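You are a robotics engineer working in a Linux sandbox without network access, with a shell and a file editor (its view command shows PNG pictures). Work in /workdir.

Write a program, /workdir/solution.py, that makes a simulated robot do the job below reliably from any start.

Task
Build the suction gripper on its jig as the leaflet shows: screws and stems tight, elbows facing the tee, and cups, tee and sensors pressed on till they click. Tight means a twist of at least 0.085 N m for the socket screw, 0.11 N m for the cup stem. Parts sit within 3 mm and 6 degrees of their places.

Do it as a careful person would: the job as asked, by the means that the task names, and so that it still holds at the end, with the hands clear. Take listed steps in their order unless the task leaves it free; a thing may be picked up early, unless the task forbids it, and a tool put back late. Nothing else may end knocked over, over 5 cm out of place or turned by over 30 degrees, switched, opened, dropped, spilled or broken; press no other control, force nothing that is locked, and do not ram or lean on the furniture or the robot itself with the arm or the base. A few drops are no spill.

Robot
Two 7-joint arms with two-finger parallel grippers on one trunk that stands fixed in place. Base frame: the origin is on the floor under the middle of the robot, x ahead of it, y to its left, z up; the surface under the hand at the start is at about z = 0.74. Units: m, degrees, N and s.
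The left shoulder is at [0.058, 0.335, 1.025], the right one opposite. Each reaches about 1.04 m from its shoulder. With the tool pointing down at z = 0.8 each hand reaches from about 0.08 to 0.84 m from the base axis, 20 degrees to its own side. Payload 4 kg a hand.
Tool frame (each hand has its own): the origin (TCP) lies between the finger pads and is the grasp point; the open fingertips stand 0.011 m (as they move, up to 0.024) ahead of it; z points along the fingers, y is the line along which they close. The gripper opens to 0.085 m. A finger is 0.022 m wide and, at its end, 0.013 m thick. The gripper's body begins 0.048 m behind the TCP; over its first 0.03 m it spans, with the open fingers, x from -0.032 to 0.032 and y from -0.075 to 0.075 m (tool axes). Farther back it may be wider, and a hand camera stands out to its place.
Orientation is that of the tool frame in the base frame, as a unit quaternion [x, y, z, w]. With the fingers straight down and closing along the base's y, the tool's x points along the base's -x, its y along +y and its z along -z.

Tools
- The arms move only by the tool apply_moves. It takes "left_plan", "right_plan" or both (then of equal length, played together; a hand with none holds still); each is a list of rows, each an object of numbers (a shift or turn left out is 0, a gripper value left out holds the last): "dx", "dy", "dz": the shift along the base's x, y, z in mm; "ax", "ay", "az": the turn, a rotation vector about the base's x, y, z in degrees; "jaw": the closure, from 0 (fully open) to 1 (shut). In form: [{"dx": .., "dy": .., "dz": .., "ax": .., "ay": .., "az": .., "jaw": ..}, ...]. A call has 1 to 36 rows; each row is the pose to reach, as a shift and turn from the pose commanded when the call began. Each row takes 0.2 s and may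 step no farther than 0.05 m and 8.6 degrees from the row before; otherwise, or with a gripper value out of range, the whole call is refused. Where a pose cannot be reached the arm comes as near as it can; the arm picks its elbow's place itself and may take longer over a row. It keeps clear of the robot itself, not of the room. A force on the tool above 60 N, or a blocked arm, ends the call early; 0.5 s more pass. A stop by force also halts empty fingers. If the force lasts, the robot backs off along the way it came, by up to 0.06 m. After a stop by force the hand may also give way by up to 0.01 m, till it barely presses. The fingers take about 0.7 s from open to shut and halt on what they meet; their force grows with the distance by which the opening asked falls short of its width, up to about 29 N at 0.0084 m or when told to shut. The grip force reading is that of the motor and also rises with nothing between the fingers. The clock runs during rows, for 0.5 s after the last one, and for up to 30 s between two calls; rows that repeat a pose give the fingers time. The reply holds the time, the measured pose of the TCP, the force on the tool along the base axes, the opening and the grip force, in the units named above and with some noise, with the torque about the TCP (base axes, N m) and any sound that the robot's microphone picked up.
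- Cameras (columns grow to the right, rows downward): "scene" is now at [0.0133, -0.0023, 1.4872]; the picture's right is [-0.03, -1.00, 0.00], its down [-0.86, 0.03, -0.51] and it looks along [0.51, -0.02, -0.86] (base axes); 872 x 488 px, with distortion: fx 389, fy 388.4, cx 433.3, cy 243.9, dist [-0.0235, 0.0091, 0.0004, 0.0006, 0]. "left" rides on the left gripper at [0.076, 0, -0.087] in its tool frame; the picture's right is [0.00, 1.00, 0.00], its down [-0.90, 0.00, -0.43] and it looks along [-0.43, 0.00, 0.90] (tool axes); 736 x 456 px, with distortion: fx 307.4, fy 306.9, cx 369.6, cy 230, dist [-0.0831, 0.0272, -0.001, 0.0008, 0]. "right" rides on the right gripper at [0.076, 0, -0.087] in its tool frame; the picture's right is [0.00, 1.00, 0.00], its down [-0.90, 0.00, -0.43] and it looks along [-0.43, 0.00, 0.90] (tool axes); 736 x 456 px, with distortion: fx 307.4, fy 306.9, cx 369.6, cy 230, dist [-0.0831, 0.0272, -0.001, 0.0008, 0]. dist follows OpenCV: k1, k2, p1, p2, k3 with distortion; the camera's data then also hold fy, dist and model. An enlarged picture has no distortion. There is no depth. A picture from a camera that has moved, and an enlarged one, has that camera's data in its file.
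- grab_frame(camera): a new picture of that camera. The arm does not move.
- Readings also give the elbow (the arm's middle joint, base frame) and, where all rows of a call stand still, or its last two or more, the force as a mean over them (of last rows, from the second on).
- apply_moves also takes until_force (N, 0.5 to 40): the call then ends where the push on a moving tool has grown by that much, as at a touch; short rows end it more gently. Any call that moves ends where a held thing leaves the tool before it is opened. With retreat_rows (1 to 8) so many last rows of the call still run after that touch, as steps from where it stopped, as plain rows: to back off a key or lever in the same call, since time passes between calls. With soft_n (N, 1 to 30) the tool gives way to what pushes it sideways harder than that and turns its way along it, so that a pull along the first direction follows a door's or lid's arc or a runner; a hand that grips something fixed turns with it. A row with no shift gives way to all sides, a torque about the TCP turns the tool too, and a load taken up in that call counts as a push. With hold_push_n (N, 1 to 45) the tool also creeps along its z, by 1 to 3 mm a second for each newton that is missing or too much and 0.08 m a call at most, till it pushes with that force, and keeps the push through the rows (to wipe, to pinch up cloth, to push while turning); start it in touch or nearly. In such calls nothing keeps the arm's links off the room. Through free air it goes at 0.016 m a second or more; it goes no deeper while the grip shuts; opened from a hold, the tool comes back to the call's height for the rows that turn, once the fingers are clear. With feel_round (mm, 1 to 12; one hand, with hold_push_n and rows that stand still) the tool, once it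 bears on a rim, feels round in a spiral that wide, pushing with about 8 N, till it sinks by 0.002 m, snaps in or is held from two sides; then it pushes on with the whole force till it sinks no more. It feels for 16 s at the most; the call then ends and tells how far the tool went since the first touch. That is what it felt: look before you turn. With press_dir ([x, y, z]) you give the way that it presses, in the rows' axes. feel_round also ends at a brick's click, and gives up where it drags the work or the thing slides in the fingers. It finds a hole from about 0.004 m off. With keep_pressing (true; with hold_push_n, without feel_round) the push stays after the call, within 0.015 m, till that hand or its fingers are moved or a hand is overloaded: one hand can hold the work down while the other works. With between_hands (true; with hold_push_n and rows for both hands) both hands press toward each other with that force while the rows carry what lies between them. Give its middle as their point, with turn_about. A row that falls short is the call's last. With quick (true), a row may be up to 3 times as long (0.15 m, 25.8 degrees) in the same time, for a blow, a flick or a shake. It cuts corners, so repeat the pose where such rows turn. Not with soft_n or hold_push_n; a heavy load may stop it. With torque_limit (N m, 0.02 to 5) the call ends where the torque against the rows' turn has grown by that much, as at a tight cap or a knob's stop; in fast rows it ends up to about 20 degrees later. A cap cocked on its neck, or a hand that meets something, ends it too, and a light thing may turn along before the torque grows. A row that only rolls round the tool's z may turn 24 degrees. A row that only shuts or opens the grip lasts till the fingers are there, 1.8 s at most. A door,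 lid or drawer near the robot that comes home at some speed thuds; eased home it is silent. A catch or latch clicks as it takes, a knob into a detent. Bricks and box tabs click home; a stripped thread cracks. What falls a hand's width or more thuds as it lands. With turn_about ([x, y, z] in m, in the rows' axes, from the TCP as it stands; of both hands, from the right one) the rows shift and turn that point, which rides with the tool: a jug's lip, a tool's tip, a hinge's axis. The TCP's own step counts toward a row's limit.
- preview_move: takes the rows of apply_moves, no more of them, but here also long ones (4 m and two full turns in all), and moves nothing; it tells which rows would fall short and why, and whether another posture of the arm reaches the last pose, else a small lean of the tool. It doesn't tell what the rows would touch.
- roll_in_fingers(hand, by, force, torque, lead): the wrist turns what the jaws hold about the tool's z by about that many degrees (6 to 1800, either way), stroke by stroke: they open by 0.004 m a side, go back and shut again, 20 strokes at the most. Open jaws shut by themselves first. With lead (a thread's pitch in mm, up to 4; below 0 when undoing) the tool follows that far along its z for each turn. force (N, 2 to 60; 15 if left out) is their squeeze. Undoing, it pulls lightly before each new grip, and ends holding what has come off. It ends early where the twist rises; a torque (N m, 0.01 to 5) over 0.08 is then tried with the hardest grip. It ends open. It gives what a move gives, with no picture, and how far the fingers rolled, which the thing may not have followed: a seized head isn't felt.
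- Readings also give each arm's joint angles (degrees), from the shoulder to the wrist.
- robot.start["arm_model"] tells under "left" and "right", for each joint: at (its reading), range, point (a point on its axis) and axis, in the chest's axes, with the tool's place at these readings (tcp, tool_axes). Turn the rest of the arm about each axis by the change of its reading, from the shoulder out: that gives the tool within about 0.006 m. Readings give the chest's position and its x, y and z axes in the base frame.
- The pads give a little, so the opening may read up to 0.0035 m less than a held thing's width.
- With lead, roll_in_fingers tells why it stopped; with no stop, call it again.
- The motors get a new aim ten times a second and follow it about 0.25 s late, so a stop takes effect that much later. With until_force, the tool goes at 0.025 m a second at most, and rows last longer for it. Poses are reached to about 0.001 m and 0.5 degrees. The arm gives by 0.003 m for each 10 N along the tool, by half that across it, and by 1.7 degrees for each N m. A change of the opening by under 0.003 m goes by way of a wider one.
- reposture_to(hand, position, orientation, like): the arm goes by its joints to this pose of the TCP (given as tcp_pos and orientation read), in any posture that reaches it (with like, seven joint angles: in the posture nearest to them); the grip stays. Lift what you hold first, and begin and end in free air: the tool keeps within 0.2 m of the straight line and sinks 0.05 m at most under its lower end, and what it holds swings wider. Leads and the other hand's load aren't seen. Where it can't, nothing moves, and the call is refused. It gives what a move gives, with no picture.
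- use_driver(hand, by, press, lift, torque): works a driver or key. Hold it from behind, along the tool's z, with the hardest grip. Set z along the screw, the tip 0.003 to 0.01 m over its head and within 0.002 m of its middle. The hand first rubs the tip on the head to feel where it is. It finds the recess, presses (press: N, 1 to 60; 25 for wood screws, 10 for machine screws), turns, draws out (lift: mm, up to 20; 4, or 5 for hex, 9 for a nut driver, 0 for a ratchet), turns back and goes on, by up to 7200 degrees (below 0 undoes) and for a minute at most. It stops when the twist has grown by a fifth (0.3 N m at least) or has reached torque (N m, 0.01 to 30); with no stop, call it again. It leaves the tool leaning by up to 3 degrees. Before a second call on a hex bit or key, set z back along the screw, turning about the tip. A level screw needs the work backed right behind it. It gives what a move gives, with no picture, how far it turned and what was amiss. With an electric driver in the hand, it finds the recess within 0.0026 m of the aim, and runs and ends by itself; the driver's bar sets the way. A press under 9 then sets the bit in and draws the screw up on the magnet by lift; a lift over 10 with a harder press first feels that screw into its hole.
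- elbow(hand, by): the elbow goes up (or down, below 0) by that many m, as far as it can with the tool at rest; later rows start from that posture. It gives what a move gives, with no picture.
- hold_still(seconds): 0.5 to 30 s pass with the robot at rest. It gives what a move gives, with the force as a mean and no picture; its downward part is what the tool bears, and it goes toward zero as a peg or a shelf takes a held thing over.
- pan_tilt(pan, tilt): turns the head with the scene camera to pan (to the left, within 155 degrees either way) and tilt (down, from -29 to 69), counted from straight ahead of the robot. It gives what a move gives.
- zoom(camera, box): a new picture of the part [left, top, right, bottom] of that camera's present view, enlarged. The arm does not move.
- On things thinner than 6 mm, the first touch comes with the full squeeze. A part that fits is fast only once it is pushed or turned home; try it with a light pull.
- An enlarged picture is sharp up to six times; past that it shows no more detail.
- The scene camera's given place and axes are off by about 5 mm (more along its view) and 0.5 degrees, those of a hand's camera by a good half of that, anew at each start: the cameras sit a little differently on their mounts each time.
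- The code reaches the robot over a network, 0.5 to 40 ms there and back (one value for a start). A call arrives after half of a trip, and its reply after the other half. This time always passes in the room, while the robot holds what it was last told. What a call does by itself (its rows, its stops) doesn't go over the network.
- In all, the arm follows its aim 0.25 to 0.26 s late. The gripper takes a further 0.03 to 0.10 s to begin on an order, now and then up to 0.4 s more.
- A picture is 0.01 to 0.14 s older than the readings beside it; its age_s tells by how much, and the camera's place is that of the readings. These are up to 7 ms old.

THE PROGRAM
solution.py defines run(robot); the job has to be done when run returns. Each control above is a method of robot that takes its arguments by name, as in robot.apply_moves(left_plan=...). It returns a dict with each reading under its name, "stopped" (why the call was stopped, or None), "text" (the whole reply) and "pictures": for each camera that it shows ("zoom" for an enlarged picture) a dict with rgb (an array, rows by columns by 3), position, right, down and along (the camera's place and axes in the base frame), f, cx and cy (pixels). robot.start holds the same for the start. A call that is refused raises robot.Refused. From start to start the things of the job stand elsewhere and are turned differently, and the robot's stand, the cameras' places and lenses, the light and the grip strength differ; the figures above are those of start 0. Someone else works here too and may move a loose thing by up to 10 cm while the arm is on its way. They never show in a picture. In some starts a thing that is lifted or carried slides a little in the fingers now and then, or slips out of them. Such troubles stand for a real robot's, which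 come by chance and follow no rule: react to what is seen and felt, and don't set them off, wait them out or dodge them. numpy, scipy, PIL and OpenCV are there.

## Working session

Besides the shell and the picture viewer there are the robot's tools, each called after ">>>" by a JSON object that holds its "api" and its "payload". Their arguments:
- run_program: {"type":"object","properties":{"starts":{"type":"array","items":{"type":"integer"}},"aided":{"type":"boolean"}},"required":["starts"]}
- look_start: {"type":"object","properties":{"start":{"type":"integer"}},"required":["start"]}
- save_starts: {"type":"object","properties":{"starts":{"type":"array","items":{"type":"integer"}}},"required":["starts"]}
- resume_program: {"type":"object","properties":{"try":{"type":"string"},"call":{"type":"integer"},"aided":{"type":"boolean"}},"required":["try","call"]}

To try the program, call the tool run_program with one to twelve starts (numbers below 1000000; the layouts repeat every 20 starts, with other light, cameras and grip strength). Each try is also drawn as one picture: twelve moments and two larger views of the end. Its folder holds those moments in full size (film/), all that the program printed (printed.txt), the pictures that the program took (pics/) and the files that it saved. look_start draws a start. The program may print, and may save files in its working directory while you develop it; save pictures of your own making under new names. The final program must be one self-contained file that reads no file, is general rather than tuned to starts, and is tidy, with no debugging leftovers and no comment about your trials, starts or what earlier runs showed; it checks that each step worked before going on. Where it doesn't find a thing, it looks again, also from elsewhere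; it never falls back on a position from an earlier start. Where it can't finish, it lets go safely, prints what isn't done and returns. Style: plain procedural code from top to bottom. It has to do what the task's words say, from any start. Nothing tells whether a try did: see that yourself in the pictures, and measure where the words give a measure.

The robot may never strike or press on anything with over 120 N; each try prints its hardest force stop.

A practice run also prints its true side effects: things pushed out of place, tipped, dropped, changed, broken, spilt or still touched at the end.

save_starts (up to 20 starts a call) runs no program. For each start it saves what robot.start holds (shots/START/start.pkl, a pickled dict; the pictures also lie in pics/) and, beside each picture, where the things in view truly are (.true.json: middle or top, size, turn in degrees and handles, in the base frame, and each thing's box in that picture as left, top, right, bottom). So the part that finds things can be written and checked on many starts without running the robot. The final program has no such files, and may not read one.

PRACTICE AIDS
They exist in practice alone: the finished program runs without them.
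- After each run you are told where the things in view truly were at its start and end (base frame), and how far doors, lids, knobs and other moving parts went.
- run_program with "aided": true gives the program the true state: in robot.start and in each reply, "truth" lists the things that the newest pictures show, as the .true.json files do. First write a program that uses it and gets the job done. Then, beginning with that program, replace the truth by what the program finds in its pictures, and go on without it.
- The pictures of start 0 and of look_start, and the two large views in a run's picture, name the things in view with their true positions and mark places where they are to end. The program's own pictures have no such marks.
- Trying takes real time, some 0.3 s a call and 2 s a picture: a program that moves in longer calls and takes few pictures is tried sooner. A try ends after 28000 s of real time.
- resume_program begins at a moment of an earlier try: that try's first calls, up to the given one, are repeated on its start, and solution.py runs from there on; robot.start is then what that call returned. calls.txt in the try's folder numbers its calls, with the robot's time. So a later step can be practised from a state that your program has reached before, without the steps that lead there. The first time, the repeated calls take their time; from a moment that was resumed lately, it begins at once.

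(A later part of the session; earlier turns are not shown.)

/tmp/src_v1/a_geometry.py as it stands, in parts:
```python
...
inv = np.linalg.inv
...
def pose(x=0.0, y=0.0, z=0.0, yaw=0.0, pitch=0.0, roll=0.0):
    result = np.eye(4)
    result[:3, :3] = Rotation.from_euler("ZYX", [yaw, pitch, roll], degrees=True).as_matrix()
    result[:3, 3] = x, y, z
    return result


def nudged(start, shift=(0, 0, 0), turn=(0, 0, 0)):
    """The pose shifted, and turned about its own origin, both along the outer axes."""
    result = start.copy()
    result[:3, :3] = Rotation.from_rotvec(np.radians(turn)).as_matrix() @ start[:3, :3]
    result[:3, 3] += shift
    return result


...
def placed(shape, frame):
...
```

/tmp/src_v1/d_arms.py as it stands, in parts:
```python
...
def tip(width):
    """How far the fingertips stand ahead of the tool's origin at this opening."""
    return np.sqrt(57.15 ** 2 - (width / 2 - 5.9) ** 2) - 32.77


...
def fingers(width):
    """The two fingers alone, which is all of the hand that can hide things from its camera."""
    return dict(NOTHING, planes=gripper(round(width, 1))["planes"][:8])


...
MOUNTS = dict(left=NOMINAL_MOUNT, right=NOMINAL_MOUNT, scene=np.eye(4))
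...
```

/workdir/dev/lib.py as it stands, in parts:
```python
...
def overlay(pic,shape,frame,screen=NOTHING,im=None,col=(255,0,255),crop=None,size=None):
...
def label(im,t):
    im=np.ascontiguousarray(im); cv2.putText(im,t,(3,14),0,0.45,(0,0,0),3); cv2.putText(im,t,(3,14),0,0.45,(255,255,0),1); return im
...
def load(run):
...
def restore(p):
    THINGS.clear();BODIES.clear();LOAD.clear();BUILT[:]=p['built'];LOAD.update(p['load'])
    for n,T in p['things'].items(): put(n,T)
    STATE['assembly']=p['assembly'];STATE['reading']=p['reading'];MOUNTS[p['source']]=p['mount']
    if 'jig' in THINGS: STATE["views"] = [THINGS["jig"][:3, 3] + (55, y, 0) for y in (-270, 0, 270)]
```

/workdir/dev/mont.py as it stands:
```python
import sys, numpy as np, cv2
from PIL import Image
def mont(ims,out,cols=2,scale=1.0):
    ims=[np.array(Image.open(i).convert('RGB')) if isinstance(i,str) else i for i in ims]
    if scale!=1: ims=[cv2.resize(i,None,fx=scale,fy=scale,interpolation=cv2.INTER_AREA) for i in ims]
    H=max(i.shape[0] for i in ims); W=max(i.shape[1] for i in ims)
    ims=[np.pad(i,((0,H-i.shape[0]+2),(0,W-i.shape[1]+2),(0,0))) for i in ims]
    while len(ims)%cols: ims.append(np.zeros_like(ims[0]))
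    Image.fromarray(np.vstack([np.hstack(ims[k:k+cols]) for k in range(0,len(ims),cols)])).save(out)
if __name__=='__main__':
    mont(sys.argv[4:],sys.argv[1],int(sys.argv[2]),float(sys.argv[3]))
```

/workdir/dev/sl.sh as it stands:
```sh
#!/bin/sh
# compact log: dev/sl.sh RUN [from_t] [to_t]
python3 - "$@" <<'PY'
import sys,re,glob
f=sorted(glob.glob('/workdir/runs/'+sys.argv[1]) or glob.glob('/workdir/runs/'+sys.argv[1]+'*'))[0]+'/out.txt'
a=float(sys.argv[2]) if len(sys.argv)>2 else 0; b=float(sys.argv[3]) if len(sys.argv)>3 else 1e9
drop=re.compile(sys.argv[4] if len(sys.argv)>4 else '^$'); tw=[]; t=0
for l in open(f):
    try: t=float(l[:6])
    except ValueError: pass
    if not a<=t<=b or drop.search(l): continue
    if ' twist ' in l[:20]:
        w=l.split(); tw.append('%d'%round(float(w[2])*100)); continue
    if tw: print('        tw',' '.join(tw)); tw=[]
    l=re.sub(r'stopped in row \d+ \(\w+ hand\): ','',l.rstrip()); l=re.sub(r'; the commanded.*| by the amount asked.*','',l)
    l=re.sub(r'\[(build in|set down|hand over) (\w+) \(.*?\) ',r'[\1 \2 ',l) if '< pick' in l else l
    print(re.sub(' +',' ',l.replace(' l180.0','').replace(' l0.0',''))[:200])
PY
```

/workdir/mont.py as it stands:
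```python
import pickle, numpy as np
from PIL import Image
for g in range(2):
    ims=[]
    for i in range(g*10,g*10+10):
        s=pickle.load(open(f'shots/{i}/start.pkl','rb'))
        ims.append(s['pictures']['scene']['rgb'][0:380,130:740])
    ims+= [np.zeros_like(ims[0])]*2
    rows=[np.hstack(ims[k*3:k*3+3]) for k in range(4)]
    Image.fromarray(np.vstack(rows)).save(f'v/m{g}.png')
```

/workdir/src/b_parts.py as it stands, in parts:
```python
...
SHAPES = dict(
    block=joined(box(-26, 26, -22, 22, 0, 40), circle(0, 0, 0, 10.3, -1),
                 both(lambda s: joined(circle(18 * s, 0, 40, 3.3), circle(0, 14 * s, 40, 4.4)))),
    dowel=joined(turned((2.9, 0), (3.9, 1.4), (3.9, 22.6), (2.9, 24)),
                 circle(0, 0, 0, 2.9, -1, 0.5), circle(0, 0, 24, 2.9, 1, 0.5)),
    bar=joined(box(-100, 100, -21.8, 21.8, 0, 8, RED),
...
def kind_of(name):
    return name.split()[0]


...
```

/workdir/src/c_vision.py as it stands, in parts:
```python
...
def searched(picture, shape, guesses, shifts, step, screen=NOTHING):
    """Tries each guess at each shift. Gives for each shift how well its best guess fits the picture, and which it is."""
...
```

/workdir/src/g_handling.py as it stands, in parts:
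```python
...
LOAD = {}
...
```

```bash
cd /workdir && dev/sl.sh 021_start2 1059 1176 'sight_ass' | grep -v "fit \|look" | cut -c1-200; dev/sl.sh 021_start1 860 1010 'sight_ass' | grep -v "fit \|look" | cut -c1-200
```

```text
1059.5 < carry (410.4 0.4 884.2 y-89.9) = True
1059.5 < measure_load pic76 = None (0.4 -0.1 45.2 y-0.1 l179.8) prior (0.1 0.0 45.2 y-0.0)
1062.7 ! #551 left (410.3 -0.8 873.2 y-90.2 l179.7) F [-0.1, 0.9, 0.5] op 13.90 force
1062.7 < push_down 13 5 = None foot (410.2 -1.1 828.0 y-90.1 l0.2)
1064.2 ! #552 left (410.4 -1.1 873.0 y-90.2 l179.8) F [-1.2, 1.3, 7.6] op 13.90 {'hold_push_n': 8.0}
1065.7 ! #553 left (411.4 -1.4 874.4 y-90.2 l179.8) F [-0.9, 2.4, 11.5] op 13.90 {'hold_push_n': 11.3}
1067.2 ! #554 left (409.9 -2.0 867.7 y-90.3 l179.7) F [-1.4, -1.9, 5.6] op 13.90 heard: snap {'hold_push_n': 14.6}
1067.2 < press_till_click left = True
1067.2 < insert = True
1069.9 < seen_on_assembly pic77 tee = (410.5 0.3 822.6 y89.6 l0.1) seat (410.6 0.2 822.0 y90.0)
1069.9 < inspect left tee 3 = (410.5 0.3 822.6 y89.6 l0.1)
1069.9 < build_in = True
1069.9 > build_in #557 sensor 1
1069.9 < choose_grip sensor 1 = [build in left (428.9 248.0 805.4 y-12.8) 11.90 14]
1081.7 < pick sensor 1 [build in left 11.90 14] = True
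1081.7 > insert #566
1087.4 < carry (410.5 -86.6 897.7 y-75.0) = True
1087.4 < measure_load pic79 = None (-0.6 -0.1 58.6 y0.2 l179.6) prior (0.2 -0.0 58.7 y-0.0) TRUE [-0.4, -0.3, -0.7] y-166.0 t0
1091.2 ! #570 left (410.5 -87.9 886.0 y-74.9 l179.4) F [-0.1, -0.8, 0.5] op 12.50 force
1091.2 < push_down 13 5 = None foot (410.2 -87.8 827.4 y-75.1 l0.3)
1092.7 ! #571 left (410.0 -87.5 884.0 y-74.9 l179.2) F [-0.2, -1.4, 6.9] op 12.50 {'hold_push_n': 8.0}
1094.2 ! #572 left (410.7 -89.1 880.0 y-74.9 l179.3) F [-0.2, -1.1, 8.8] op 12.50 heard: snap {'hold_push_n': 11.4}
1094.2 < press_till_click left = True
1094.2 < insert = True
1096.9 < seen_on_assembly pic80 sensor 1 = (410.7 -87.1 825.3 y88.9 l0.7) seat (410.2 -87.3 822.0 y89.2) TRUE [0.8, 1.3, 1.5] y-166.0 t2
1111.7 < seen_on_assembly pic81 sensor 1 = None seat (410.8 -86.6 822.0 y90.2) TRUE [0.2, 0.6, 1.5] y-166.0 t2
1123.1 < seen_on_assembly pic82 sensor 1 = None seat (411.7 -86.9 822.0 y91.3) TRUE [-0.7, 0.9, 1.5] y-166.0 t2
1132.1 < seen_on_assembly pic83 sensor 1 = (411.4 -86.6 822.0 y90.4 l0.5) seat (411.2 -86.7 822.0 y90.3) TRUE [-0.2, 0.7, 1.5] y-166.0 t2
1132.1 < inspect left sensor 1 3 = (411.4 -86.6 822.0 y90.4 l0.5)
1132.1 < build_in = True 3s
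1132.1 > build_in #588 sensor 2
1132.1 < choose_grip sensor 2 = [build in left (440.9 300.7 805.4 y-12.8) 11.90 14]
1154.2 < pick sensor 2 [build in left 11.90 14] = True
1154.2 > insert #598
1158.1 < carry (410.2 87.6 897.4 y-89.7) = True
1158.1 < measure_load pic85 = None (-0.3 -0.0 58.3 y0.2 l179.8) prior (0.3 0.0 58.4 y-0.0) TRUE [-0.5, 0.9, -0.4] y-180.0 t0
1161.6 ! #602 left (409.0 88.2 886.9 y-89.0) F [-0.1, -1.7, 1.1] op 12.40 force
1161.6 < push_down 13 5 = None foot (409.0 88.5 828.6 y-89.2 l0.2)
1163.8 < measure_load pic86 = None (-0.2 0.1 58.3 y0.3) prior (0.3 0.0 58.4 y-0.0) TRUE [0.6, -0.6, -0.5] y179.0 t2
1167.3 ! #607 left (412.4 86.2 883.4 y-90.8 l179.8) F [0.0, -0.6, 1.0] op 12.40 force
1167.3 < push_down 13 5 = None foot (412.1 86.4 825.1 y-91.1 l0.2)
1168.8 < push_down 5.05 8 = None foot (412.0 86.5 823.3 y-91.1 l0.1)
1170.3 ! #609 left (412.2 86.1 882.4 y-90.8 l179.9) F [-0.2, 2.3, 7.3] op 12.40 {'hold_push_n': 8.0}
1171.8 ! #610 left (413.8 85.3 879.1 y-90.6 l179.9) F [-0.3, 1.2, 8.0] op 12.40 heard: snap {'hold_push_n': 11.5}
1171.8 < press_till_click left = True
1171.8 < insert = True
1174.5 < seen_on_assembly pic87 sensor 2 = (413.9 86.6 820.9 y88.7 l0.1) seat (413.8 86.6 822.0 y88.6) TRUE [-1.8, -1.6, 1.5] y177.0 t3
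1174.5 < inspect left sensor 2 3 = (413.9 86.6 820.9 y88.7 l0.1)
1174.5 < build_in = True
 861.0 < carry (462.1 -43.9 908.9 y88.2) = True
 861.0 < measure_load pic61 = None (-0.3 -0.0 26.9 y15.0 l179.8) prior (-0.1 0.0 26.9 y15.0) TRUE [0.0, -0.1, -0.3] y-170.0 t3
 865.3 ! #399 right (462.6 -42.7 892.3 y88.4 l179.8) F [0.0, 0.0, 1.3] op 20.90 heard: snap force
 865.3 < push_down 12.50 4 = None foot (462.6 -42.9 865.4 y73.4 l0.1)
 865.3 < press_till_click right = True
 865.3 < insert = True
 867.2 < seen_on_assembly pic62 cup 2 = (461.5 -43.2 865.6 y88.5 l0.2) seat (461.7 -43.3 865.5 y88.5) TRUE [-0.7, -1.7, -0.4] y-170.0 t0
 867.2 < inspect right cup 2 3 = (461.5 -43.2 865.6 y88.5 l0.2)
 867.2 < build_in = True
 867.2 > build_in #402 tee
 867.2 < choose_grip tee = [build in left (588.4 98.4 792.4 y93.6) 14.00 14]
 897.9 < pick tee [build in left 14.00 14] = True
 897.9 > insert #412
 905.3 < carry (460.3 -98.7 884.2 y-91.5) = True
 905.3 < measure_load pic64 = None (-0.6 -0.0 45.2 y-0.1 l179.8) prior (-0.5 -0.0 45.2 y-0.0)
 909.6 ! #417 left (460.4 -101.3 868.1 y-92.1) F [-0.3, -0.6, -2.3] op 13.30 heard: snap force
 909.6 < push_down 13 5 = None foot (460.5 -100.7 822.9 y-92.0 l0.2)
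 909.6 < press_till_click left = True
 909.6 < insert = True
 911.4 < seen_on_assembly pic65 tee = (460.7 -100.1 822.6 y88.0 l0.2) seat (460.6 -100.3 822.0 y88.5)
 911.4 < inspect left tee 3 = (460.7 -100.1 822.6 y88.0 l0.2)
 911.4 < build_in = True 2s
 911.4 > build_in #420 sensor 1
 911.4 < choose_grip sensor 1 = [build in left (531.5 134.9 805.4 y-131.4) 11.90 14]
 925.6 < pick sensor 1 [build in left 11.90 14] = True
 925.6 > insert #429
 931.3 < carry (458.3 -187.1 897.4 y-76.5) = True
 931.3 < measure_load pic67 = None (-0.3 -0.5 58.4 y-135.2 l179.6) prior (0.1 0.0 58.4 y-135.0) TRUE [-0.3, 0.4, -9.9] y-25.0 t1
 934.8 ! #433 left (458.9 -188.0 890.7 y-76.7 l179.4) F [-1.5, 1.2, 0.7] op 12.10 force
 934.8 < push_down 13 5 = None foot (459.4 -188.2 832.3 y58.5 l0.5)
 937.2 < measure_load pic68 = None (-1.8 -0.4 66.8 y-134.7 l176.9) prior (-2.0 0.0 66.7 y-135.0 l177.0) TRUE [-0.9, 1.0, -0.7] y-26.0 t2
 941.3 ! #438 left (457.5 -186.1 894.1 y-76.9 l177.0) F [-0.2, 0.6, 1.3] op 12.10 force
 941.3 < push_down 13 5 = None foot (457.6 -187.8 827.3 y57.8 l0.3)
 942.8 ! #439 left (457.1 -186.0 892.7 y-76.9 l176.8) F [0.0, 1.1, 6.1] op 12.10 {'hold_push_n': 8.0}
 944.3 ! #440 left (456.5 -186.1 890.4 y-77.1 l176.8) F [0.2, 1.5, 9.6] op 12.10 {'hold_push_n': 10.7}
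 945.9 ! #441 left (457.7 -186.1 886.4 y-77.1 l176.8) F [0.1, -0.4, 12.3] op 12.10 heard: snap {'hold_push_n': 13.4}
 945.9 < press_till_click left = True
 945.9 < insert = True
 948.6 < seen_on_assembly pic69 sensor 1 = None seat (455.6 -185.8 822.0 y85.5) TRUE [2.4, -0.2, 1.5] y-26.0 t2
 961.6 < seen_on_assembly pic70 sensor 1 = (455.6 -186.3 825.3 y87.0 l0.4) seat (455.6 -186.7 822.0 y87.1) TRUE [2.4, 0.7, 1.5] y-26.0 t2
 973.2 < seen_on_assembly pic71 sensor 1 = (459.0 -186.4 823.4 y89.1 l0.3) seat (459.1 -186.7 822.0 y88.9) TRUE [-1.1, 0.7, 1.5] y-26.0 t2
 973.2 < inspect left sensor 1 3 = (459.0 -186.4 823.4 y89.1 l0.3)
 973.2 < build_in = True 3s
 973.2 > build_in #453 sensor 2
 973.2 < choose_grip sensor 2 = [build in left (528.2 188.8 805.4 y3.6) 11.90 14]
1002.5 < pick sensor 2 [build in left 11.90 14] = True
1002.5 > insert #463
1006.4 < carry (462.5 -12.7 897.7 y-76.1) = True
1006.4 < measure_load pic73 = None (-1.2 -0.3 58.6 y-0.1 l179.5) prior (0.0 0.0 58.7 y-0.0) TRUE [-0.5, -0.4, 0.0] y-169.0 t1
1010.0 ! #467 left (460.9 -12.7 884.9 y-76.2 l179.5) F [-0.5, 0.1, 0.2] op 12.40 force
1010.0 < push_down 13 5 = None foot (460.8 -12.0 826.3 y-76.1)
```

```bash
cd /workdir && ls shots/0 shots/0/pics; python3 - <<'E'
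import json,glob
d=json.load(open(sorted(glob.glob('/workdir/shots/0/pics/*scene*.true.json'))[0]))
print(type(d))
for t in (d if isinstance(d,list) else d.get('things',d)): print(str(t)[:230])
E
tail -40 runs/015_start0/out.txt | cut -c1-220
```

```text
shots/0:
pics
start.pkl

shots/0/pics:
000_left.json
000_left.png
000_left.true.json
000_right.json
000_right.png
000_right.true.json
000_scene.json
000_scene.png
000_scene.true.json
<class 'dict'>
{'name': 'head block', 'centre': [0.432, -0.237, 0.76], 'size': [0.052, 0.044, 0.04], 'yaw': -149.0, 'tilt': 0, 'foot_top_z': [0.74, 0.78], 'box': [518, 234, 554, 270]}
{'name': 'cross bar', 'centre': [0.561, 0.036, 0.76], 'size': [0.2, 0.044, 0.008], 'yaw': -108.0, 'tilt': 0, 'foot_top_z': [0.756, 0.764], 'box': [365, 189, 453, 225]}
{'name': 'dowel pin', 'centre': [0.408, 0.215, 0.757], 'size': [0.008, 0.008, 0.024], 'yaw': -93.0, 'tilt': 0, 'foot_top_z': [0.745, 0.769], 'box': [322, 264, 327, 271]}
{'name': 'banjo elbow', 'centre': [0.314, 0.04, 0.746], 'size': [0.032, 0.018, 0.013], 'yaw': 118.0, 'tilt': 0, 'foot_top_z': [0.74, 0.753], 'box': [399, 303, 415, 316]}
{'name': 'brass spacer', 'centre': [0.313, -0.008, 0.745], 'size': [0.016, 0.016, 0.01], 'yaw': -120.0, 'tilt': 0, 'foot_top_z': [0.74, 0.75], 'box': [428, 305, 435, 314]}
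{'name': 'dowel pin', 'centre': [0.463, 0.211, 0.757], 'size': [0.008, 0.008, 0.024], 'yaw': -93.0, 'tilt': 0, 'foot_top_z': [0.745, 0.769], 'box': [326, 242, 332, 249]}
{'name': 'banjo elbow', 'centre': [0.601, -0.137, 0.746], 'size': [0.032, 0.018, 0.013], 'yaw': -100.0, 'tilt': 0, 'foot_top_z': [0.74, 0.753], 'box': [475, 190, 488, 199]}
{'name': 'brass spacer', 'centre': [0.642, 0.105, 0.745], 'size': [0.016, 0.016, 0.01], 'yaw': 146.0, 'tilt': 0, 'foot_top_z': [0.74, 0.75], 'box': [379, 181, 385, 188]}
{'name': 'socket screw', 'centre': [0.414, 0.322, 0.755], 'size': [0.01, 0.01, 0.02], 'yaw': -93.0, 'tilt': 0, 'foot_top_z': [0.745, 0.765], 'box': [271, 263, 277, 269]}
{'name': 'socket screw', 'centre': [0.411, 0.269, 0.755], 'size': [0.01, 0.01, 0.02], 'yaw': -93.0, 'tilt': 0, 'foot_top_z': [0.745, 0.765], 'box': [296, 263, 302, 270]}
{'name': 'cup stem', 'centre': [0.469, 0.319, 0.772], 'size': [0.017, 0.02, 0.05], 'yaw': -93.0, 'tilt': 0, 'foot_top_z': [0.747, 0.797], 'box': [273, 234, 286, 249]}
{'name': 'cup stem', 'centre': [0.466, 0.265, 0.772], 'size': [0.017, 0.02, 0.05], 'yaw': -93.0, 'tilt': 0, 'foot_top_z': [0.747, 0.797], 'box': [298, 234, 309, 250]}
{'name': 'suction cup', 'centre': [0.538, -0.176, 0.749], 'size': [0.022, 0.021, 0.018], 'yaw': -25.0, 'tilt': 0, 'foot_top_z': [0.74, 0.758], 'box': [497, 210, 507, 220]}
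{'name': 'suction cup', 'centre': [0.344, -0.277, 0.749], 'size': [0.022, 0.021, 0.018], 'yaw': 108.0, 'tilt': 0, 'foot_top_z': [0.74, 0.758], 'box': [556, 284, 567, 296]}
{'name': 'plate sensor', 'centre': [0.524, 0.316, 0.773], 'size': [0.012, 0.012, 0.053], 'yaw': -93.0, 'tilt': 0, 'foot_top_z': [0.747, 0.8], 'box': [278, 211, 290, 227]}
{'name': 'plate sensor', 'centre': [0.521, 0.262, 0.773], 'size': [0.012, 0.012, 0.053], 'yaw': -93.0, 'tilt': 0, 'foot_top_z': [0.747, 0.8], 'box': [302, 211, 312, 228]}
press 20 922.1 [410.7  49.6 868.8] yaw 90 j7 58.9 F [-6.8, 1.38, 19.43] T [0.11, 0.22, 0.01] op 0.0138 28.9
None
press 28 923.6 [410.7  49.5 867.3] yaw 90 j7 59.0 F [-6.96, 2.24, 25.57] T [0.06, 0.18, 0.01] op 0.0138 28.9
None
press 36 925.2 [410.3  47.7 857.7] yaw 90 j7 59.3 F [-7.96, 1.77, 28.51] T [0.08, 0.24, 0.02] op 0.0138 28.5
None
tee open 926.8 [0.4125, 0.0497, 0.8584] rv [-0.4  0.5 89.7] F [-0.23, 0.23, 0.05] T [-0.01, 0.02, -0.01] op 0.0224 0.0
sensor grip 933.8 [0.5209, 0.2601, 0.81] rv [ 0.1 -0.1 87. ] F [0.24, -0.05, -0.22] T [0.01, 0.0, -0.02] op 0.012 28.6
sensor down 941.2 [411.5 -36.7 890.6] yaw 90 j7 49.4 F [0.1, -0.3, 1.4] T [0.01, 0.0, 0.0] op 0.012 28.6 stopped in row 4 (left hand): the force on the tool changed by as much as was asked; the commanded pose now lies on
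circ 944.1 [409.2 -34.9 890.9] yaw 90 j7 49.4 F [0.3, -0.8, 3.6] T [-0.04, -0.04, 0.01] op 0.012 28.9
circ 947.1 [409.3 -34.8 890.9] yaw 90 j7 49.2 F [0.3, 0.2, 3.7] T [0.06, -0.04, -0.02] op 0.012 28.7
sensor down2 948.1 [409.6 -34.7 891.2] yaw 90 j7 49.3 F [-0.9, 0.3, 2.1] T [0.02, 0.03, 0.04] op 0.012 28.8 stopped in row 3 (left hand): the force on the tool changed by as much as was asked; the commanded pose now lies
([0.411, -0.034, 0.855], -90.0, 1)
press 8 949.7 [411.8 -35.6 890.4] yaw 90 j7 49.1 F [-0.47, 1.15, 6.39] T [0.07, 0.01, -0.01] op 0.012 28.9
([0.411, -0.035, 0.854], -90.0, 1)
press 14 951.3 [411.8 -37.7 888.4] yaw 90 j7 49.1 F [-0.75, 0.94, 12.12] T [0.04, 0.04, 0.01] op 0.012 28.6
([0.411, -0.036, 0.853], -90.0, 1)
press 20 952.8 [411.6 -40.  887.8] yaw 90 j7 49.2 F [-0.75, -0.76, 17.5] T [0.01, -0.01, -0.01] op 0.012 28.7
([0.412, -0.037, 0.852], -90.0, 4)
press 28 954.4 [412.6 -42.1 882.3] yaw 90 j7 49.2 F [-0.98, -2.01, 22.15] T [0.01, -0.07, -0.01] op 0.012 29.0
([0.413, -0.039, 0.851], -90.0, 7)
press 36 955.9 [413.4 -41.4 871.5] yaw 90 j7 49.3 F [-1.24, -2.51, 27.03] T [0.01, 0.06, 0.01] op 0.0116 28.9
([0.414, -0.04, 0.851], -90.0, 9)
sensor open 958.4 [0.4147, -0.04, 0.8749] rv [-1.1  0.3 90. ] F [-0.07, 0.02, 0.68] T [0.0, -0.01, -0.03] op 0.02 0.0 heard: thud
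sensor grip 966.2 [0.5244, 0.3166, 0.811] rv [ 0.3 -0.3 87.1] F [0.13, 0.38, -0.16] T [0.02, 0.06, -0.02] op 0.0117 28.9
sensor down 972.9 [411.7 138.6 891.1] yaw 90 j7 66.0 F [-0.2, -1.5, 0.1] T [-0.12, 0.06, -0.04] op 0.0117 28.3 stopped in row 4 (left hand): the force on the tool changed by as much as was asked; the commanded pose now l
circ 975.8 [411.3 138.  888.3] yaw 90 j7 65.6 F [1.1, 0.3, 3.2] T [0.02, -0.02, 0.01] op 0.0117 29.2
sensor down2 976.9 [411.3 137.9 887.8] yaw 90 j7 66.0 F [-0.2, -0.5, 0.1] T [-0.07, 0.01, 0.01] op 0.0117 28.1 stopped in row 3 (left hand): the force on the tool changed by as much as was asked; the commanded pose now l
([0.41, 0.138, 0.851], -90.0, 1)
press 8 978.4 [411.5 140.  887.7] yaw 90 j7 65.9 F [-1.02, 0.49, 6.4] T [0.03, 0.03, 0.0] op 0.0117 28.8
([0.411, 0.138, 0.85], -90.0, 1)
press 14 980.0 [411.7 140.5 883.1] yaw 90 j7 65.8 F [-1.25, 2.13, 10.89] T [0.09, 0.09, -0.02] op 0.0117 29.4 heard: snap
([0.412, 0.139, 0.846], -90.0, 1)
press 20 981.5 [413.2 140.6 882.8] yaw 90 j7 65.9 F [-1.4, 3.3, 18.25] T [0.07, 0.1, 0.01] op 0.0117 29.2
([0.413, 0.139, 0.845], -90.0, 1)
press 28 983.1 [414.3 139.  880.8] yaw 90 j7 66.1 F [-2.3, 3.71, 25.63] T [0.03, 0.16, -0.02] op 0.0117 29.3
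([0.414, 0.139, 0.845], -90.0, 1)
press 36 984.6 [413.8 139.2 868.7] yaw 90 j7 66.1 F [-2.47, 3.61, 26.08] T [0.05, 0.11, -0.01] op 0.0114 28.7
([0.414, 0.14, 0.845], -90.0, 2)
sensor open 986.6 [0.4132, 0.1384, 0.8714] rv [-0.4  0.1 90.4] F [-0.1, -0.14, 0.47] T [-0.04, -0.01, -0.01] op 0.0199 0.0
```

```bash
cd /workdir && dev/sl.sh 021_start1 911 945 | cut -c1-200; for r in 020_start0 021_start1 021_start2 021_start3; do grep -h "measure_load" runs/$r/out.txt | awk '/fit/{s=s" "$NF} /< meas/{match($0,/pic[0-9]+/); p=substr($0,RSTART,RLENGTH); match($0,/TRUE.*/); print p, s, substr($0,RSTART,RLENGTH); s=""}' | tr '\n' ';' ; echo; done | cut -c1-2500
```

```text
 911.4 fit sight_assembly [pic65] share 0.56
 911.4 < sight_assembly pic65 tee . = (460.6 -100.3 740.0 y88.5)
 911.4 fit match seen_on_assembly 0.72
 911.4 fit seen_on_assembly [pic65] share 0.81
 911.4 < seen_on_assembly pic65 tee = (460.7 -100.1 822.6 y88.0 l0.2) seat (460.6 -100.3 822.0 y88.5)
 911.4 < inspect left tee 3 = (460.7 -100.1 822.6 y88.0 l0.2)
 911.4 < build_in = True 2s
 911.4 > build_in #420 sensor 1
 911.4 < choose_grip sensor 1 = [build in left (531.5 134.9 805.4 y-131.4) 11.90 14]
 920.0 fit match look 0.65
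 920.0 fit look [pic66] share 0.75
 920.0 < look left sensor 1 = True (531.2 135.1 747.0 y3.2) TRUE [-0.2, -0.1, -0.5] y-86.0 t0
 925.6 < pick sensor 1 [build in left 11.90 14] = True
 925.6 > insert #429
 931.3 < carry (458.3 -187.1 897.4 y-76.5) = True
 931.3 fit measure_load [pic67] share 0.50
 931.3 < measure_load pic67 = None (-0.3 -0.5 58.4 y-135.2 l179.6) prior (0.1 0.0 58.4 y-135.0) TRUE [-0.3, 0.4, -9.9] y-25.0 t1
 931.3 fit sight_assembly [pic67] share 0.20
 931.3 < sight_assembly pic67 sensor 1 . = None
 934.8 ! #433 left (458.9 -188.0 890.7 y-76.7 l179.4) F [-1.5, 1.2, 0.7] op 12.10 force
 934.8 < push_down 13 5 = None foot (459.4 -188.2 832.3 y58.5 l0.5)
 937.2 fit measure_load [pic68] share 0.34
 937.2 fit measure_load [pic68] share 0.71
 937.2 < measure_load pic68 = None (-1.8 -0.4 66.8 y-134.7 l176.9) prior (-2.0 0.0 66.7 y-135.0 l177.0) TRUE [-0.9, 1.0, -0.7] y-26.0 t2
 937.2 fit sight_assembly [pic68] share 0.63
 937.2 < sight_assembly pic68 sensor 1 . = (461.2 -100.1 740.0 y87.8)
 941.3 ! #438 left (457.5 -186.1 894.1 y-76.9 l177.0) F [-0.2, 0.6, 1.3] op 12.10 force
 941.3 < push_down 13 5 = None foot (457.6 -187.8 827.3 y57.8 l0.3)
 942.8 ! #439 left (457.1 -186.0 892.7 y-76.9 l176.8) F [0.0, 1.1, 6.1] op 12.10 {'hold_push_n': 8.0}
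 944.3 ! #440 left (456.5 -186.1 890.4 y-77.1 l176.8) F [0.2, 1.5, 9.6] op 12.10 {'hold_push_n': 10.7}
pic12  0.90 TRUE [0.9, -1.1, -0.6] y-90.0 t0 ;pic15  0.68 TRUE [-0.2, 0.4, 0.0] y-105.0 t1 ;pic16  0.65 TRUE [0.1, -0.9, 0.4] y-105.0 t1 ;pic19  0.60 TRUE [0.4, -0.3, 0.1] y-60.0 t1 ;pic20  0.56 0.68 TRUE [-1.2, 1.5, 1.5] y-60.0 t1 ;pic21  0.48 0.67 TRUE [-0.4, -0.3, -0.1] y-61.0 t18 ;pic24  0.91 TRUE [-0.4, -0.2, 0.9] y-89.0 t0 ;pic27  0.84 TRUE [0.8, -0.6, -0.5] y-74.0 t1 ;pic30  0.68 TRUE [0.3, -0.8, 0.9] y-166.0 t0 ;pic33  0.65 TRUE [0.0, -1.0, 0.0] y-120.0 t0 ;pic34  0.69 TRUE [-0.8, 0.2, -1.3] y-121.0 t0 ;pic35  0.69 TRUE [-0.7, -1.0, -1.5] y-120.0 t0 ;pic38  0.61 TRUE [-0.1, -0.8, 0.6] y-121.0 t0 ;pic39  0.60 TRUE [-1.3, 1.0, 0.3] y-120.0 t1 ;pic42  0.73 TRUE [-0.4, -0.0, -0.3] y89.0 t0 ;pic45  0.72 TRUE [0.1, -0.6, 0.4] y-92.0 t1 ;pic48  0.56 0.74 TRUE [-1.2, -1.3, 1.5] y-60.0 t0 ;pic67  0.77 TRUE [0.4, -0.8, 0.4] y100.0 t2 ;pic79  0.65 TRUE [0.8, 1.3, 1.0] y155.0 t2 ;
pic12  0.84 TRUE [-0.0, -0.3, 0.6] y-90.0 t0 ;pic15  0.59 TRUE [-0.8, 0.3, -0.1] y-90.0 t2 ;pic18  0.64 TRUE [-0.5, 0.1, -0.6] y-151.0 t1 ;pic21  0.83 TRUE [-0.3, 0.1, 1.1] y-90.0 t0 ;pic24  0.64 TRUE [-0.5, -0.3, -0.2] y-77.0 t0 ;pic27  0.59 TRUE [-1.4, -0.9, -0.7] y-88.0 t0 ;pic28  0.62 TRUE [0.3, -0.5, -0.6] y-88.0 t0 ;pic31  0.63 TRUE [0.7, -0.8, 0.3] y-91.0 t0 ;pic34  0.58 TRUE [-0.9, -0.0, 0.2] y-108.0 t0 ;pic41  0.69 TRUE [-0.9, 0.0, -0.1] y89.0 t0 ;pic49  0.72 TRUE [-0.6, -0.1, -0.5] y-90.0 t0 ;pic52  0.88 TRUE [0.4, 0.2, -0.2] y160.0 t0 ;pic55  0.91 TRUE [0.2, 0.3, -0.0] y-143.0 t0 ;pic58  0.58 TRUE [-0.7, 0.8, 1.6] y90.0 t2 ;pic61  0.54 TRUE [0.0, -0.1, -0.3] y-170.0 t3 ;pic64  0.80 ;pic67  0.50 TRUE [-0.3, 0.4, -9.9] y-25.0 t1 ;pic68  0.34 0.71 TRUE [-0.9, 1.0, -0.7] y-26.0 t2 ;pic73  0.63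 TRUE [-0.5, -0.4, 0.0] y-169.0 t1 ;
pic12  0.78 TRUE [0.2, -0.3, 0.3] y90.0 t0 ;pic15  0.63 TRUE [-0.6, -0.3, 0.1] y-90.0 t0 ;pic18  0.45 TRUE [0.1, -1.1, 0.4] y-60.0 t0 ;pic21  0.92 TRUE [1.6, 0.2, 0.3] y-91.0 t0 ;pic22  0.90 TRUE [1.0, 0.1, 0.9] y-91.0 t0 ;pic23  0.93 TRUE [-0.3, -0.4, 0.9] y-91.0 t0 ;pic26  0.69 TRUE [-0.4, 0.6, -0.1] y-76.0 t1 ;pic27  0.72 TRUE [-0.0, 0.6, 0.9] y-76.0 t1 ;pic30  0.41 0.70 TRUE [-0.7, -0.3, -1.3] y-153.0 t0 ;pic33  0.60 TRUE [-0.2, -0.5, -0.6] y-109.0 t0 ;pic36  0.59 TRUE [-0.3, 0.4, -0.0] y-121.0 t0 ;pic42  0.76 TRUE [-1.0, 0.3, -1.0] y89.0 t0 ;pic45  0.62 TRUE [0.9, 0.3, 0.1] y-91.0 t0 ;pic48  0.71 TRUE [-0.9, 0.3, -1.0] y10.0 t0 ;pic51  0.93 TRUE [0.3, 0.9, -1.5] y-114.0 t0 ;pic61  0.47 TRUE [0.4, 0.1, -0.5] y134.0 t1 ;pic73  0.40 0.77 TRUE [0.1, 0.2, 0.8] y-118.0 t1 ;pic76  0.55 ;pic79  0.66 TRUE [-0.4, -0.3, -0.7] y-166.0 t0 ;pic85  0.64 TRUE [-0.5, 0.9, -0.4] y-180.0 t0 ;pic86  0.63 TRUE [0.6, -0.6, -0.5] y179.0 t2 ;
pic12  0.72 TRUE [0.5, -0.2, -0.6] y-90.0 t0 ;pic15  0.62 TRUE [0.3, -0.5, -0.4] y-120.0 t1 ;pic33  0.77 TRUE [0.8, -0.9, 0.1] y131.0 t180 ;pic36  0.73 TRUE [-0.3, -0.4, -0.1] y-89.0 t0 ;pic37  0.71 TRUE [-0.1, -0.2, 0.5] y-89.0 t0 ;pic40  0.40 0.33 TRUE [0.4, -0.5, 0.4] y-148.0 t2 ;
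```

```bash
cd /workdir && cat > /tmp/v.py <<'E'
exec(open('/workdir/dev/lib.py').read())
P=load('021_start1')
ims=[]
for i in (66,67,68,73):
    p=P[i]; restore(p); im=p['rgb'].copy()
    if p['tag']!='look': im=overlay(dict(p,camera=p['mount']),SHAPES[kind_of(LOAD['name'])],LOAD['pose'],fingers(p['opening']))
    ims.append(label(im,'%d %s'%(i,p['tag'])))
mont(ims,'/tmp/a.png',2,1)
E
python3 /tmp/v.py
```

```text
(no output)
```

View /tmp/a.png

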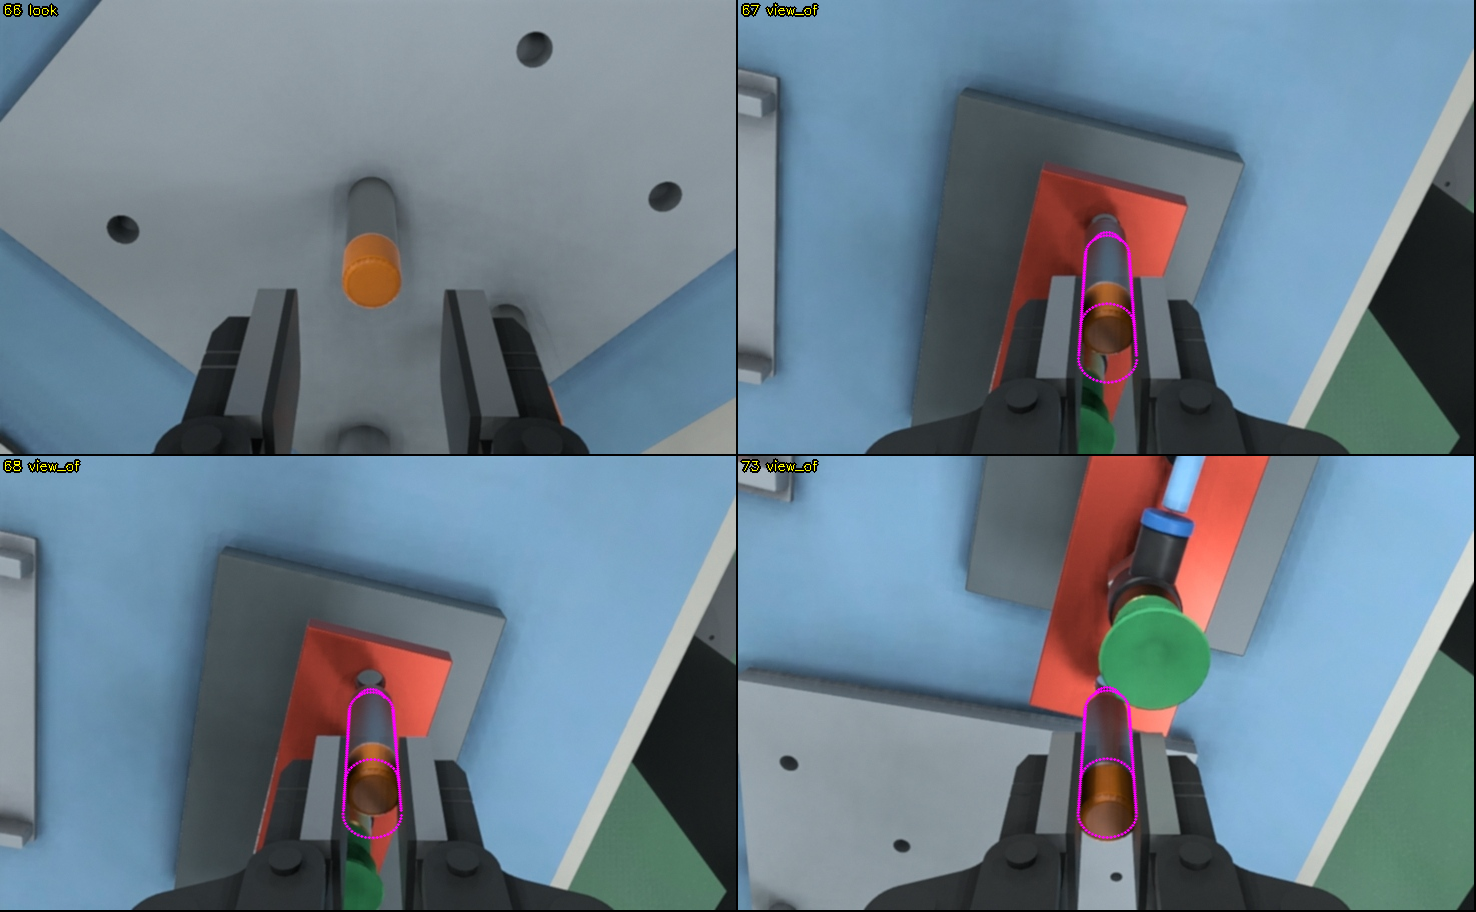

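```bash
cd /workdir
cat > dev/t4.py <<'E'
# slide detection test: shift the prior up by dz and see the recovered pose
exec(open('/workdir/dev/lib.py').read())
import re,os
def cases(runs):
    for r in runs:
        P=load(r); L=open('/workdir/runs/'+r+'/out.txt').read()
        for m in re.finditer(r'< measure_load pic(\d+) ',L):
            yield r,P[int(m.group(1))]
if __name__=='__main__':
  for r,p in cases(sys.argv[1:]):
    restore(p); pads=pose(z=tip(LOAD['width'])-5)
    shape=placed(SHAPES[kind_of(LOAD['name'])],inv(pads)@LOAD['prior'])
    view,screen=dict(p,camera=MOUNTS[LOAD['hand']]),fingers(p['opening'])
    zs=np.arange(-12,12.1,1.0)
    sh=np.array([(x,0,z) for z in zs for x in (-1,0,1)])
    s,c=searched(view,shape,[nudged(pads,turn=(0,a,0)) for a in (-3,0,3)],sh,0.8,screen)
    s=s.reshape(-1,3).max(1)
    print(r[-8:],'%3d %-9s'%(p['n'],LOAD['name']),' '.join(('[%2d]' if z==0 else '%2d')%(v*100) for z,v in zip(zs,s)))
E
python3 dev/t4.py 020_start0 021_start1 021_start2 021_start3
```

```text
0_start0  12 block     21 21 21 22 21 20 26 33 39 45 55 68 [71] 76 62 49 37 24 18 16 15 15 15 14 13
0_start0  15 dowel 1   33 31 35 36 36 36 34 35 35 36 40 44 [43] 44 44 43 34 25 23 20 22 24 24 23 25
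0_start0  16 dowel 1   35 35 37 37 39 36 34 35 35 35 41 46 [45] 46 47 43 33 25 21 20 25 26 25 25 25
0_start0  19 dowel 2   36 36 36 36 36 36 35 36 37 45 53 60 [60] 61 63 56 38 24 29 30 31 32 33 34 34
0_start0  20 dowel 2   40 40 39 39 39 39 38 38 38 45 54 60 [61] 62 64 57 40 25 27 27 28 31 30 32 32
0_start0  21 dowel 2   31 33 35 37 38 37 39 32 38 48 47 49 [51] 45 36 26 16  8  8  8  6  4  1  2 13
0_start0  24 bar       13 15 17 19 19 22 26 35 46 53 57 68 [74] 76 75 67 55 47 36 37 35 31 27 23 19
0_start0  27 screw 1   16 17 19 20 20 20 28 37 46 56 64 63 [66] 67 62 49 37 25 16 15 15 15 14 12 11
0_start0  30 screw 2   14 15 15 16 16 16 17 24 34 45 53 62 [61] 65 65 63 50 40 30 21 22 21 22 22 21
0_start0  33 stem 1    44 45 40 40 41 42 40 42 44 44 49 54 [53] 53 55 51 41 37 36 33 32 30 31 35 35
0_start0  34 stem 1    45 46 40 40 40 40 40 43 44 43 50 54 [52] 53 53 50 40 37 36 33 32 32 32 36 35
0_start0  35 stem 1    43 44 38 39 39 40 39 45 45 44 51 55 [55] 54 56 52 40 40 39 36 33 31 30 35 34
0_start0  38 stem 2    43 42 39 39 38 39 38 39 42 47 51 51 [51] 52 48 40 37 34 31 28 26 25 26 31 30
0_start0  39 stem 2    41 41 37 38 37 38 37 40 41 45 50 49 [50] 50 46 39 36 33 31 28 28 28 28 32 32
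0_start0  42 elbow 1    8  8  7  4  4  8 12 14 23 39 55 57 [62] 64 55 33 21 16 15 14 12 10  9  8  8
0_start0  45 elbow 2    8  9 12 12 19 22 23 26 39 56 56 63 [67] 57 35 22 19 19 18 12 10  9  8  9  8
0_start0  48 spacer 1  14 13 14 12 12 16 20 25 33 46 48 52 [52] 48 35 29 22 18 14 10  9  8  8  5  5
0_start0  67 spacer 2  11 11 14 13 14 14 14 14 15 18 21 31 [47] 54 53 50 52 41 25 18 15  8  5  4  4
0_start0  79 spacer 2  11 12 11 11 12 14 18 24 30 47 61 60 [62] 65 51 35 25 19 14  9  6  6  6  6  4
1_start1  12 block     20 20 21 21 19 26 31 35 39 46 59 69 [78] 74 58 46 33 22 20 19 17 16 16 16 16
1_start1  15 dowel 1   40 41 39 35 33 33 33 32 33 37 40 40 [39] 40 37 31 23 18 19 23 27 26 27 25 26
1_start1  18 dowel 2   42 39 40 40 46 48 49 49 47 42 39 52 [57] 57 54 56 47 34 26 24 26 27 26 28 27
1_start1  21 bar       14 15 17 18 21 24 34 43 48 52 63 68 [70] 68 62 57 50 40 37 35 33 28 24 20 18
1_start1  24 screw 1   16 16 17 17 16 16 16 18 24 32 39 50 [56] 57 56 60 52 41 35 28 28 28 28 27 27
1_start1  27 screw 2   11 10  8  6  9 12 15 20 26 36 45 54 [54] 55 59 52 39 31 21 15 12 12 12 18 15
1_start1  28 screw 2    9  7  5  7 10 16 26 35 42 55 57 61 [59] 62 47 34 27 17 11 11 11 11  9 16 16
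1_start1  31 stem 1    37 38 33 34 35 41 47 47 47 53 56 57 [57] 59 54 46 41 35 32 30 28 27 28 27 27
1_start1  34 stem 2    41 39 37 38 40 44 42 44 47 51 52 51 [53] 49 44 42 37 30 27 27 27 26 27 30 29
1_start1  41 elbow 1    5  4  4  6  6 12 18 23 29 42 60 60 [66] 69 59 33 22 20 19 16 10  7  7  6  5
1_start1  49 elbow 2    7  9  9 10 16 22 23 27 35 50 61 65 [65] 71 56 32 21 17 17 15  9  7  8  7  8
1_start1  52 spacer 1  14 14 14 11 10 12 16 20 28 39 46 47 [45] 49 37 29 25 18 14 10  7  7  5  4  3
1_start1  55 spacer 2  14 13 12 13 13 14 15 19 26 31 42 52 [50] 54 56 47 32 24 16 11  7  7  7  7  6
1_start1  58 cup 1     13 12 15 22 24 25 28 27 34 45 47 51 [54] 53 40 24 22 22 23 22 22 17  8  8  8
1_start1  61 cup 2     11 11 14 20 21 23 26 26 29 36 37 44 [46] 46 38 25 21 21 23 21 24 17  9  7  6
1_start1  64 tee       11  9 12 13 15 17 21 26 33 41 53 58 [58] 56 57 48 43 37 30 25 19 12  8  9  6
1_start1  67 sensor 1  15 18 19 21 23 26 26 29 29 30 33 34 [35] 35 36 37 40 43 49 52 55 56 57 59 55
1_start1  68 sensor 1  19 23 24 27 27 29 30 33 34 34 35 37 [39] 41 42 46 53 52 56 56 56 52 48 45 42
1_start1  73 sensor 2  25 26 27 30 34 35 36 43 49 55 57 57 [62] 51 43 40 37 33 29 27 24 21 20 16 16
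1_start2  12 block     14 11 10 11 13 17 26 31 40 43 50 59 [63] 61 57 42 31 22 13  9  9 10  9 11 11
1_start2  15 dowel 1   35 36 34 34 37 37 38 37 36 35 33 36 [41] 40 41 42 37 26 19 24 27 27 27 30 28
1_start2  18 dowel 2   26 26 26 25 26 27 27 28 36 47 55 57 [58] 57 57 44 26 18 20 20 18 20 18 20 20
1_start2  21 bar       13 14 16 19 20 23 27 40 50 54 56 66 [78] 79 76 61 47 40 34 34 32 28 22 20 17
1_start2  22 bar       13 14 17 19 21 24 28 41 51 55 57 67 [78] 80 76 61 48 41 36 35 33 29 24 20 17
1_start2  23 bar       12 14 17 19 20 23 28 40 51 55 57 67 [77] 80 76 61 49 41 34 34 32 29 24 21 17
1_start2  26 screw 1   15 17 19 20 20 21 21 23 31 40 54 59 [59] 59 62 51 38 27 22 23 22 23 22 22 20
1_start2  27 screw 1   15 17 18 19 19 20 19 25 33 41 54 60 [60] 59 62 52 38 26 24 27 25 26 25 25 23
1_start2  30 screw 2   16 16 17 16 21 31 39 48 54 56 55 57 [44] 33 23 13 14 14 14 15 14 14 14 21 19
1_start2  33 stem 1    34 35 31 32 33 33 37 42 46 48 47 51 [55] 57 55 54 44 40 37 33 29 29 28 32 32
1_start2  36 stem 2    38 40 35 35 35 36 36 39 41 42 43 44 [50] 48 50 53 48 39 36 35 34 31 30 34 33
1_start2  42 elbow 1    9  9 11 10  8  9 14 19 23 29 43 51 [53] 53 55 45 31 24 21 18 14 11  9  7  7
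1_start2  45 elbow 2    8  8  9  6  8  9 12 14 17 21 32 49 [64] 63 65 67 54 31 19 16 16 17 13 10  7
1_start2  48 spacer 1  13 13 11 11  9 14 18 24 33 48 48 52 [55] 48 34 24 20 17 10  8  8  7  6  7  8
1_start2  51 spacer 2  16 15 16 14 14 16 26 35 43 55 59 63 [61] 62 45 31 26 20 13  8  8  8  8  7  7
1_start2  61 cup 1     13 12 11 11 18 21 21 24 26 30 42 52 [52] 55 58 52 35 21 24 23 24 25 24 17  9
1_start2  73 cup 2     11 14 21 24 24 22 25 35 47 53 55 54 [55] 42 28 21 20 21 20 20 16  7  7  7  8
1_start2  76 tee       12 14 16 19 20 29 38 46 52 56 58 57 [55] 47 38 33 28 22 18 15 11  9  9  8  7
1_start2  79 sensor 1  26 27 31 32 33 37 38 44 49 57 62 66 [66] 66 55 49 46 41 37 32 32 29 29 29 30
1_start2  85 sensor 2  29 30 31 34 36 36 37 38 43 50 51 54 [56] 51 43 38 35 33 33 30 28 25 23 22 19
1_start2  86 sensor 2  30 32 31 35 35 35 35 36 42 51 51 54 [56] 52 43 38 35 33 32 29 28 26 22 23 21
1_start3  12 block     16 17 17 17 18 20 23 28 33 40 54 64 [74] 74 74 58 45 32 20 14 12 10  9  9  9
1_start3  15 dowel 1   40 41 42 40 36 35 34 34 35 38 41 48 [45] 49 49 43 30 23 24 23 24 23 23 22 19
1_start3  33 dowel 2   38 37 39 40 41 39 38 38 44 55 55 59 [60] 54 39 29 22 22 22 21 21 20 19 21 25
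1_start3  36 bar       14 15 17 20 22 23 27 37 46 50 52 63 [72] 75 76 67 54 45 38 37 37 34 29 23 20
1_start3  37 bar       14 15 18 20 22 24 27 38 47 50 53 63 [72] 75 76 66 53 45 38 38 38 35 30 24 20
1_start3  40 screw 1   11 13 15 17 19 18 19 20 26 31 38 47 [48] 51 52 52 44 36 29 27 26 26 25 22 19
```

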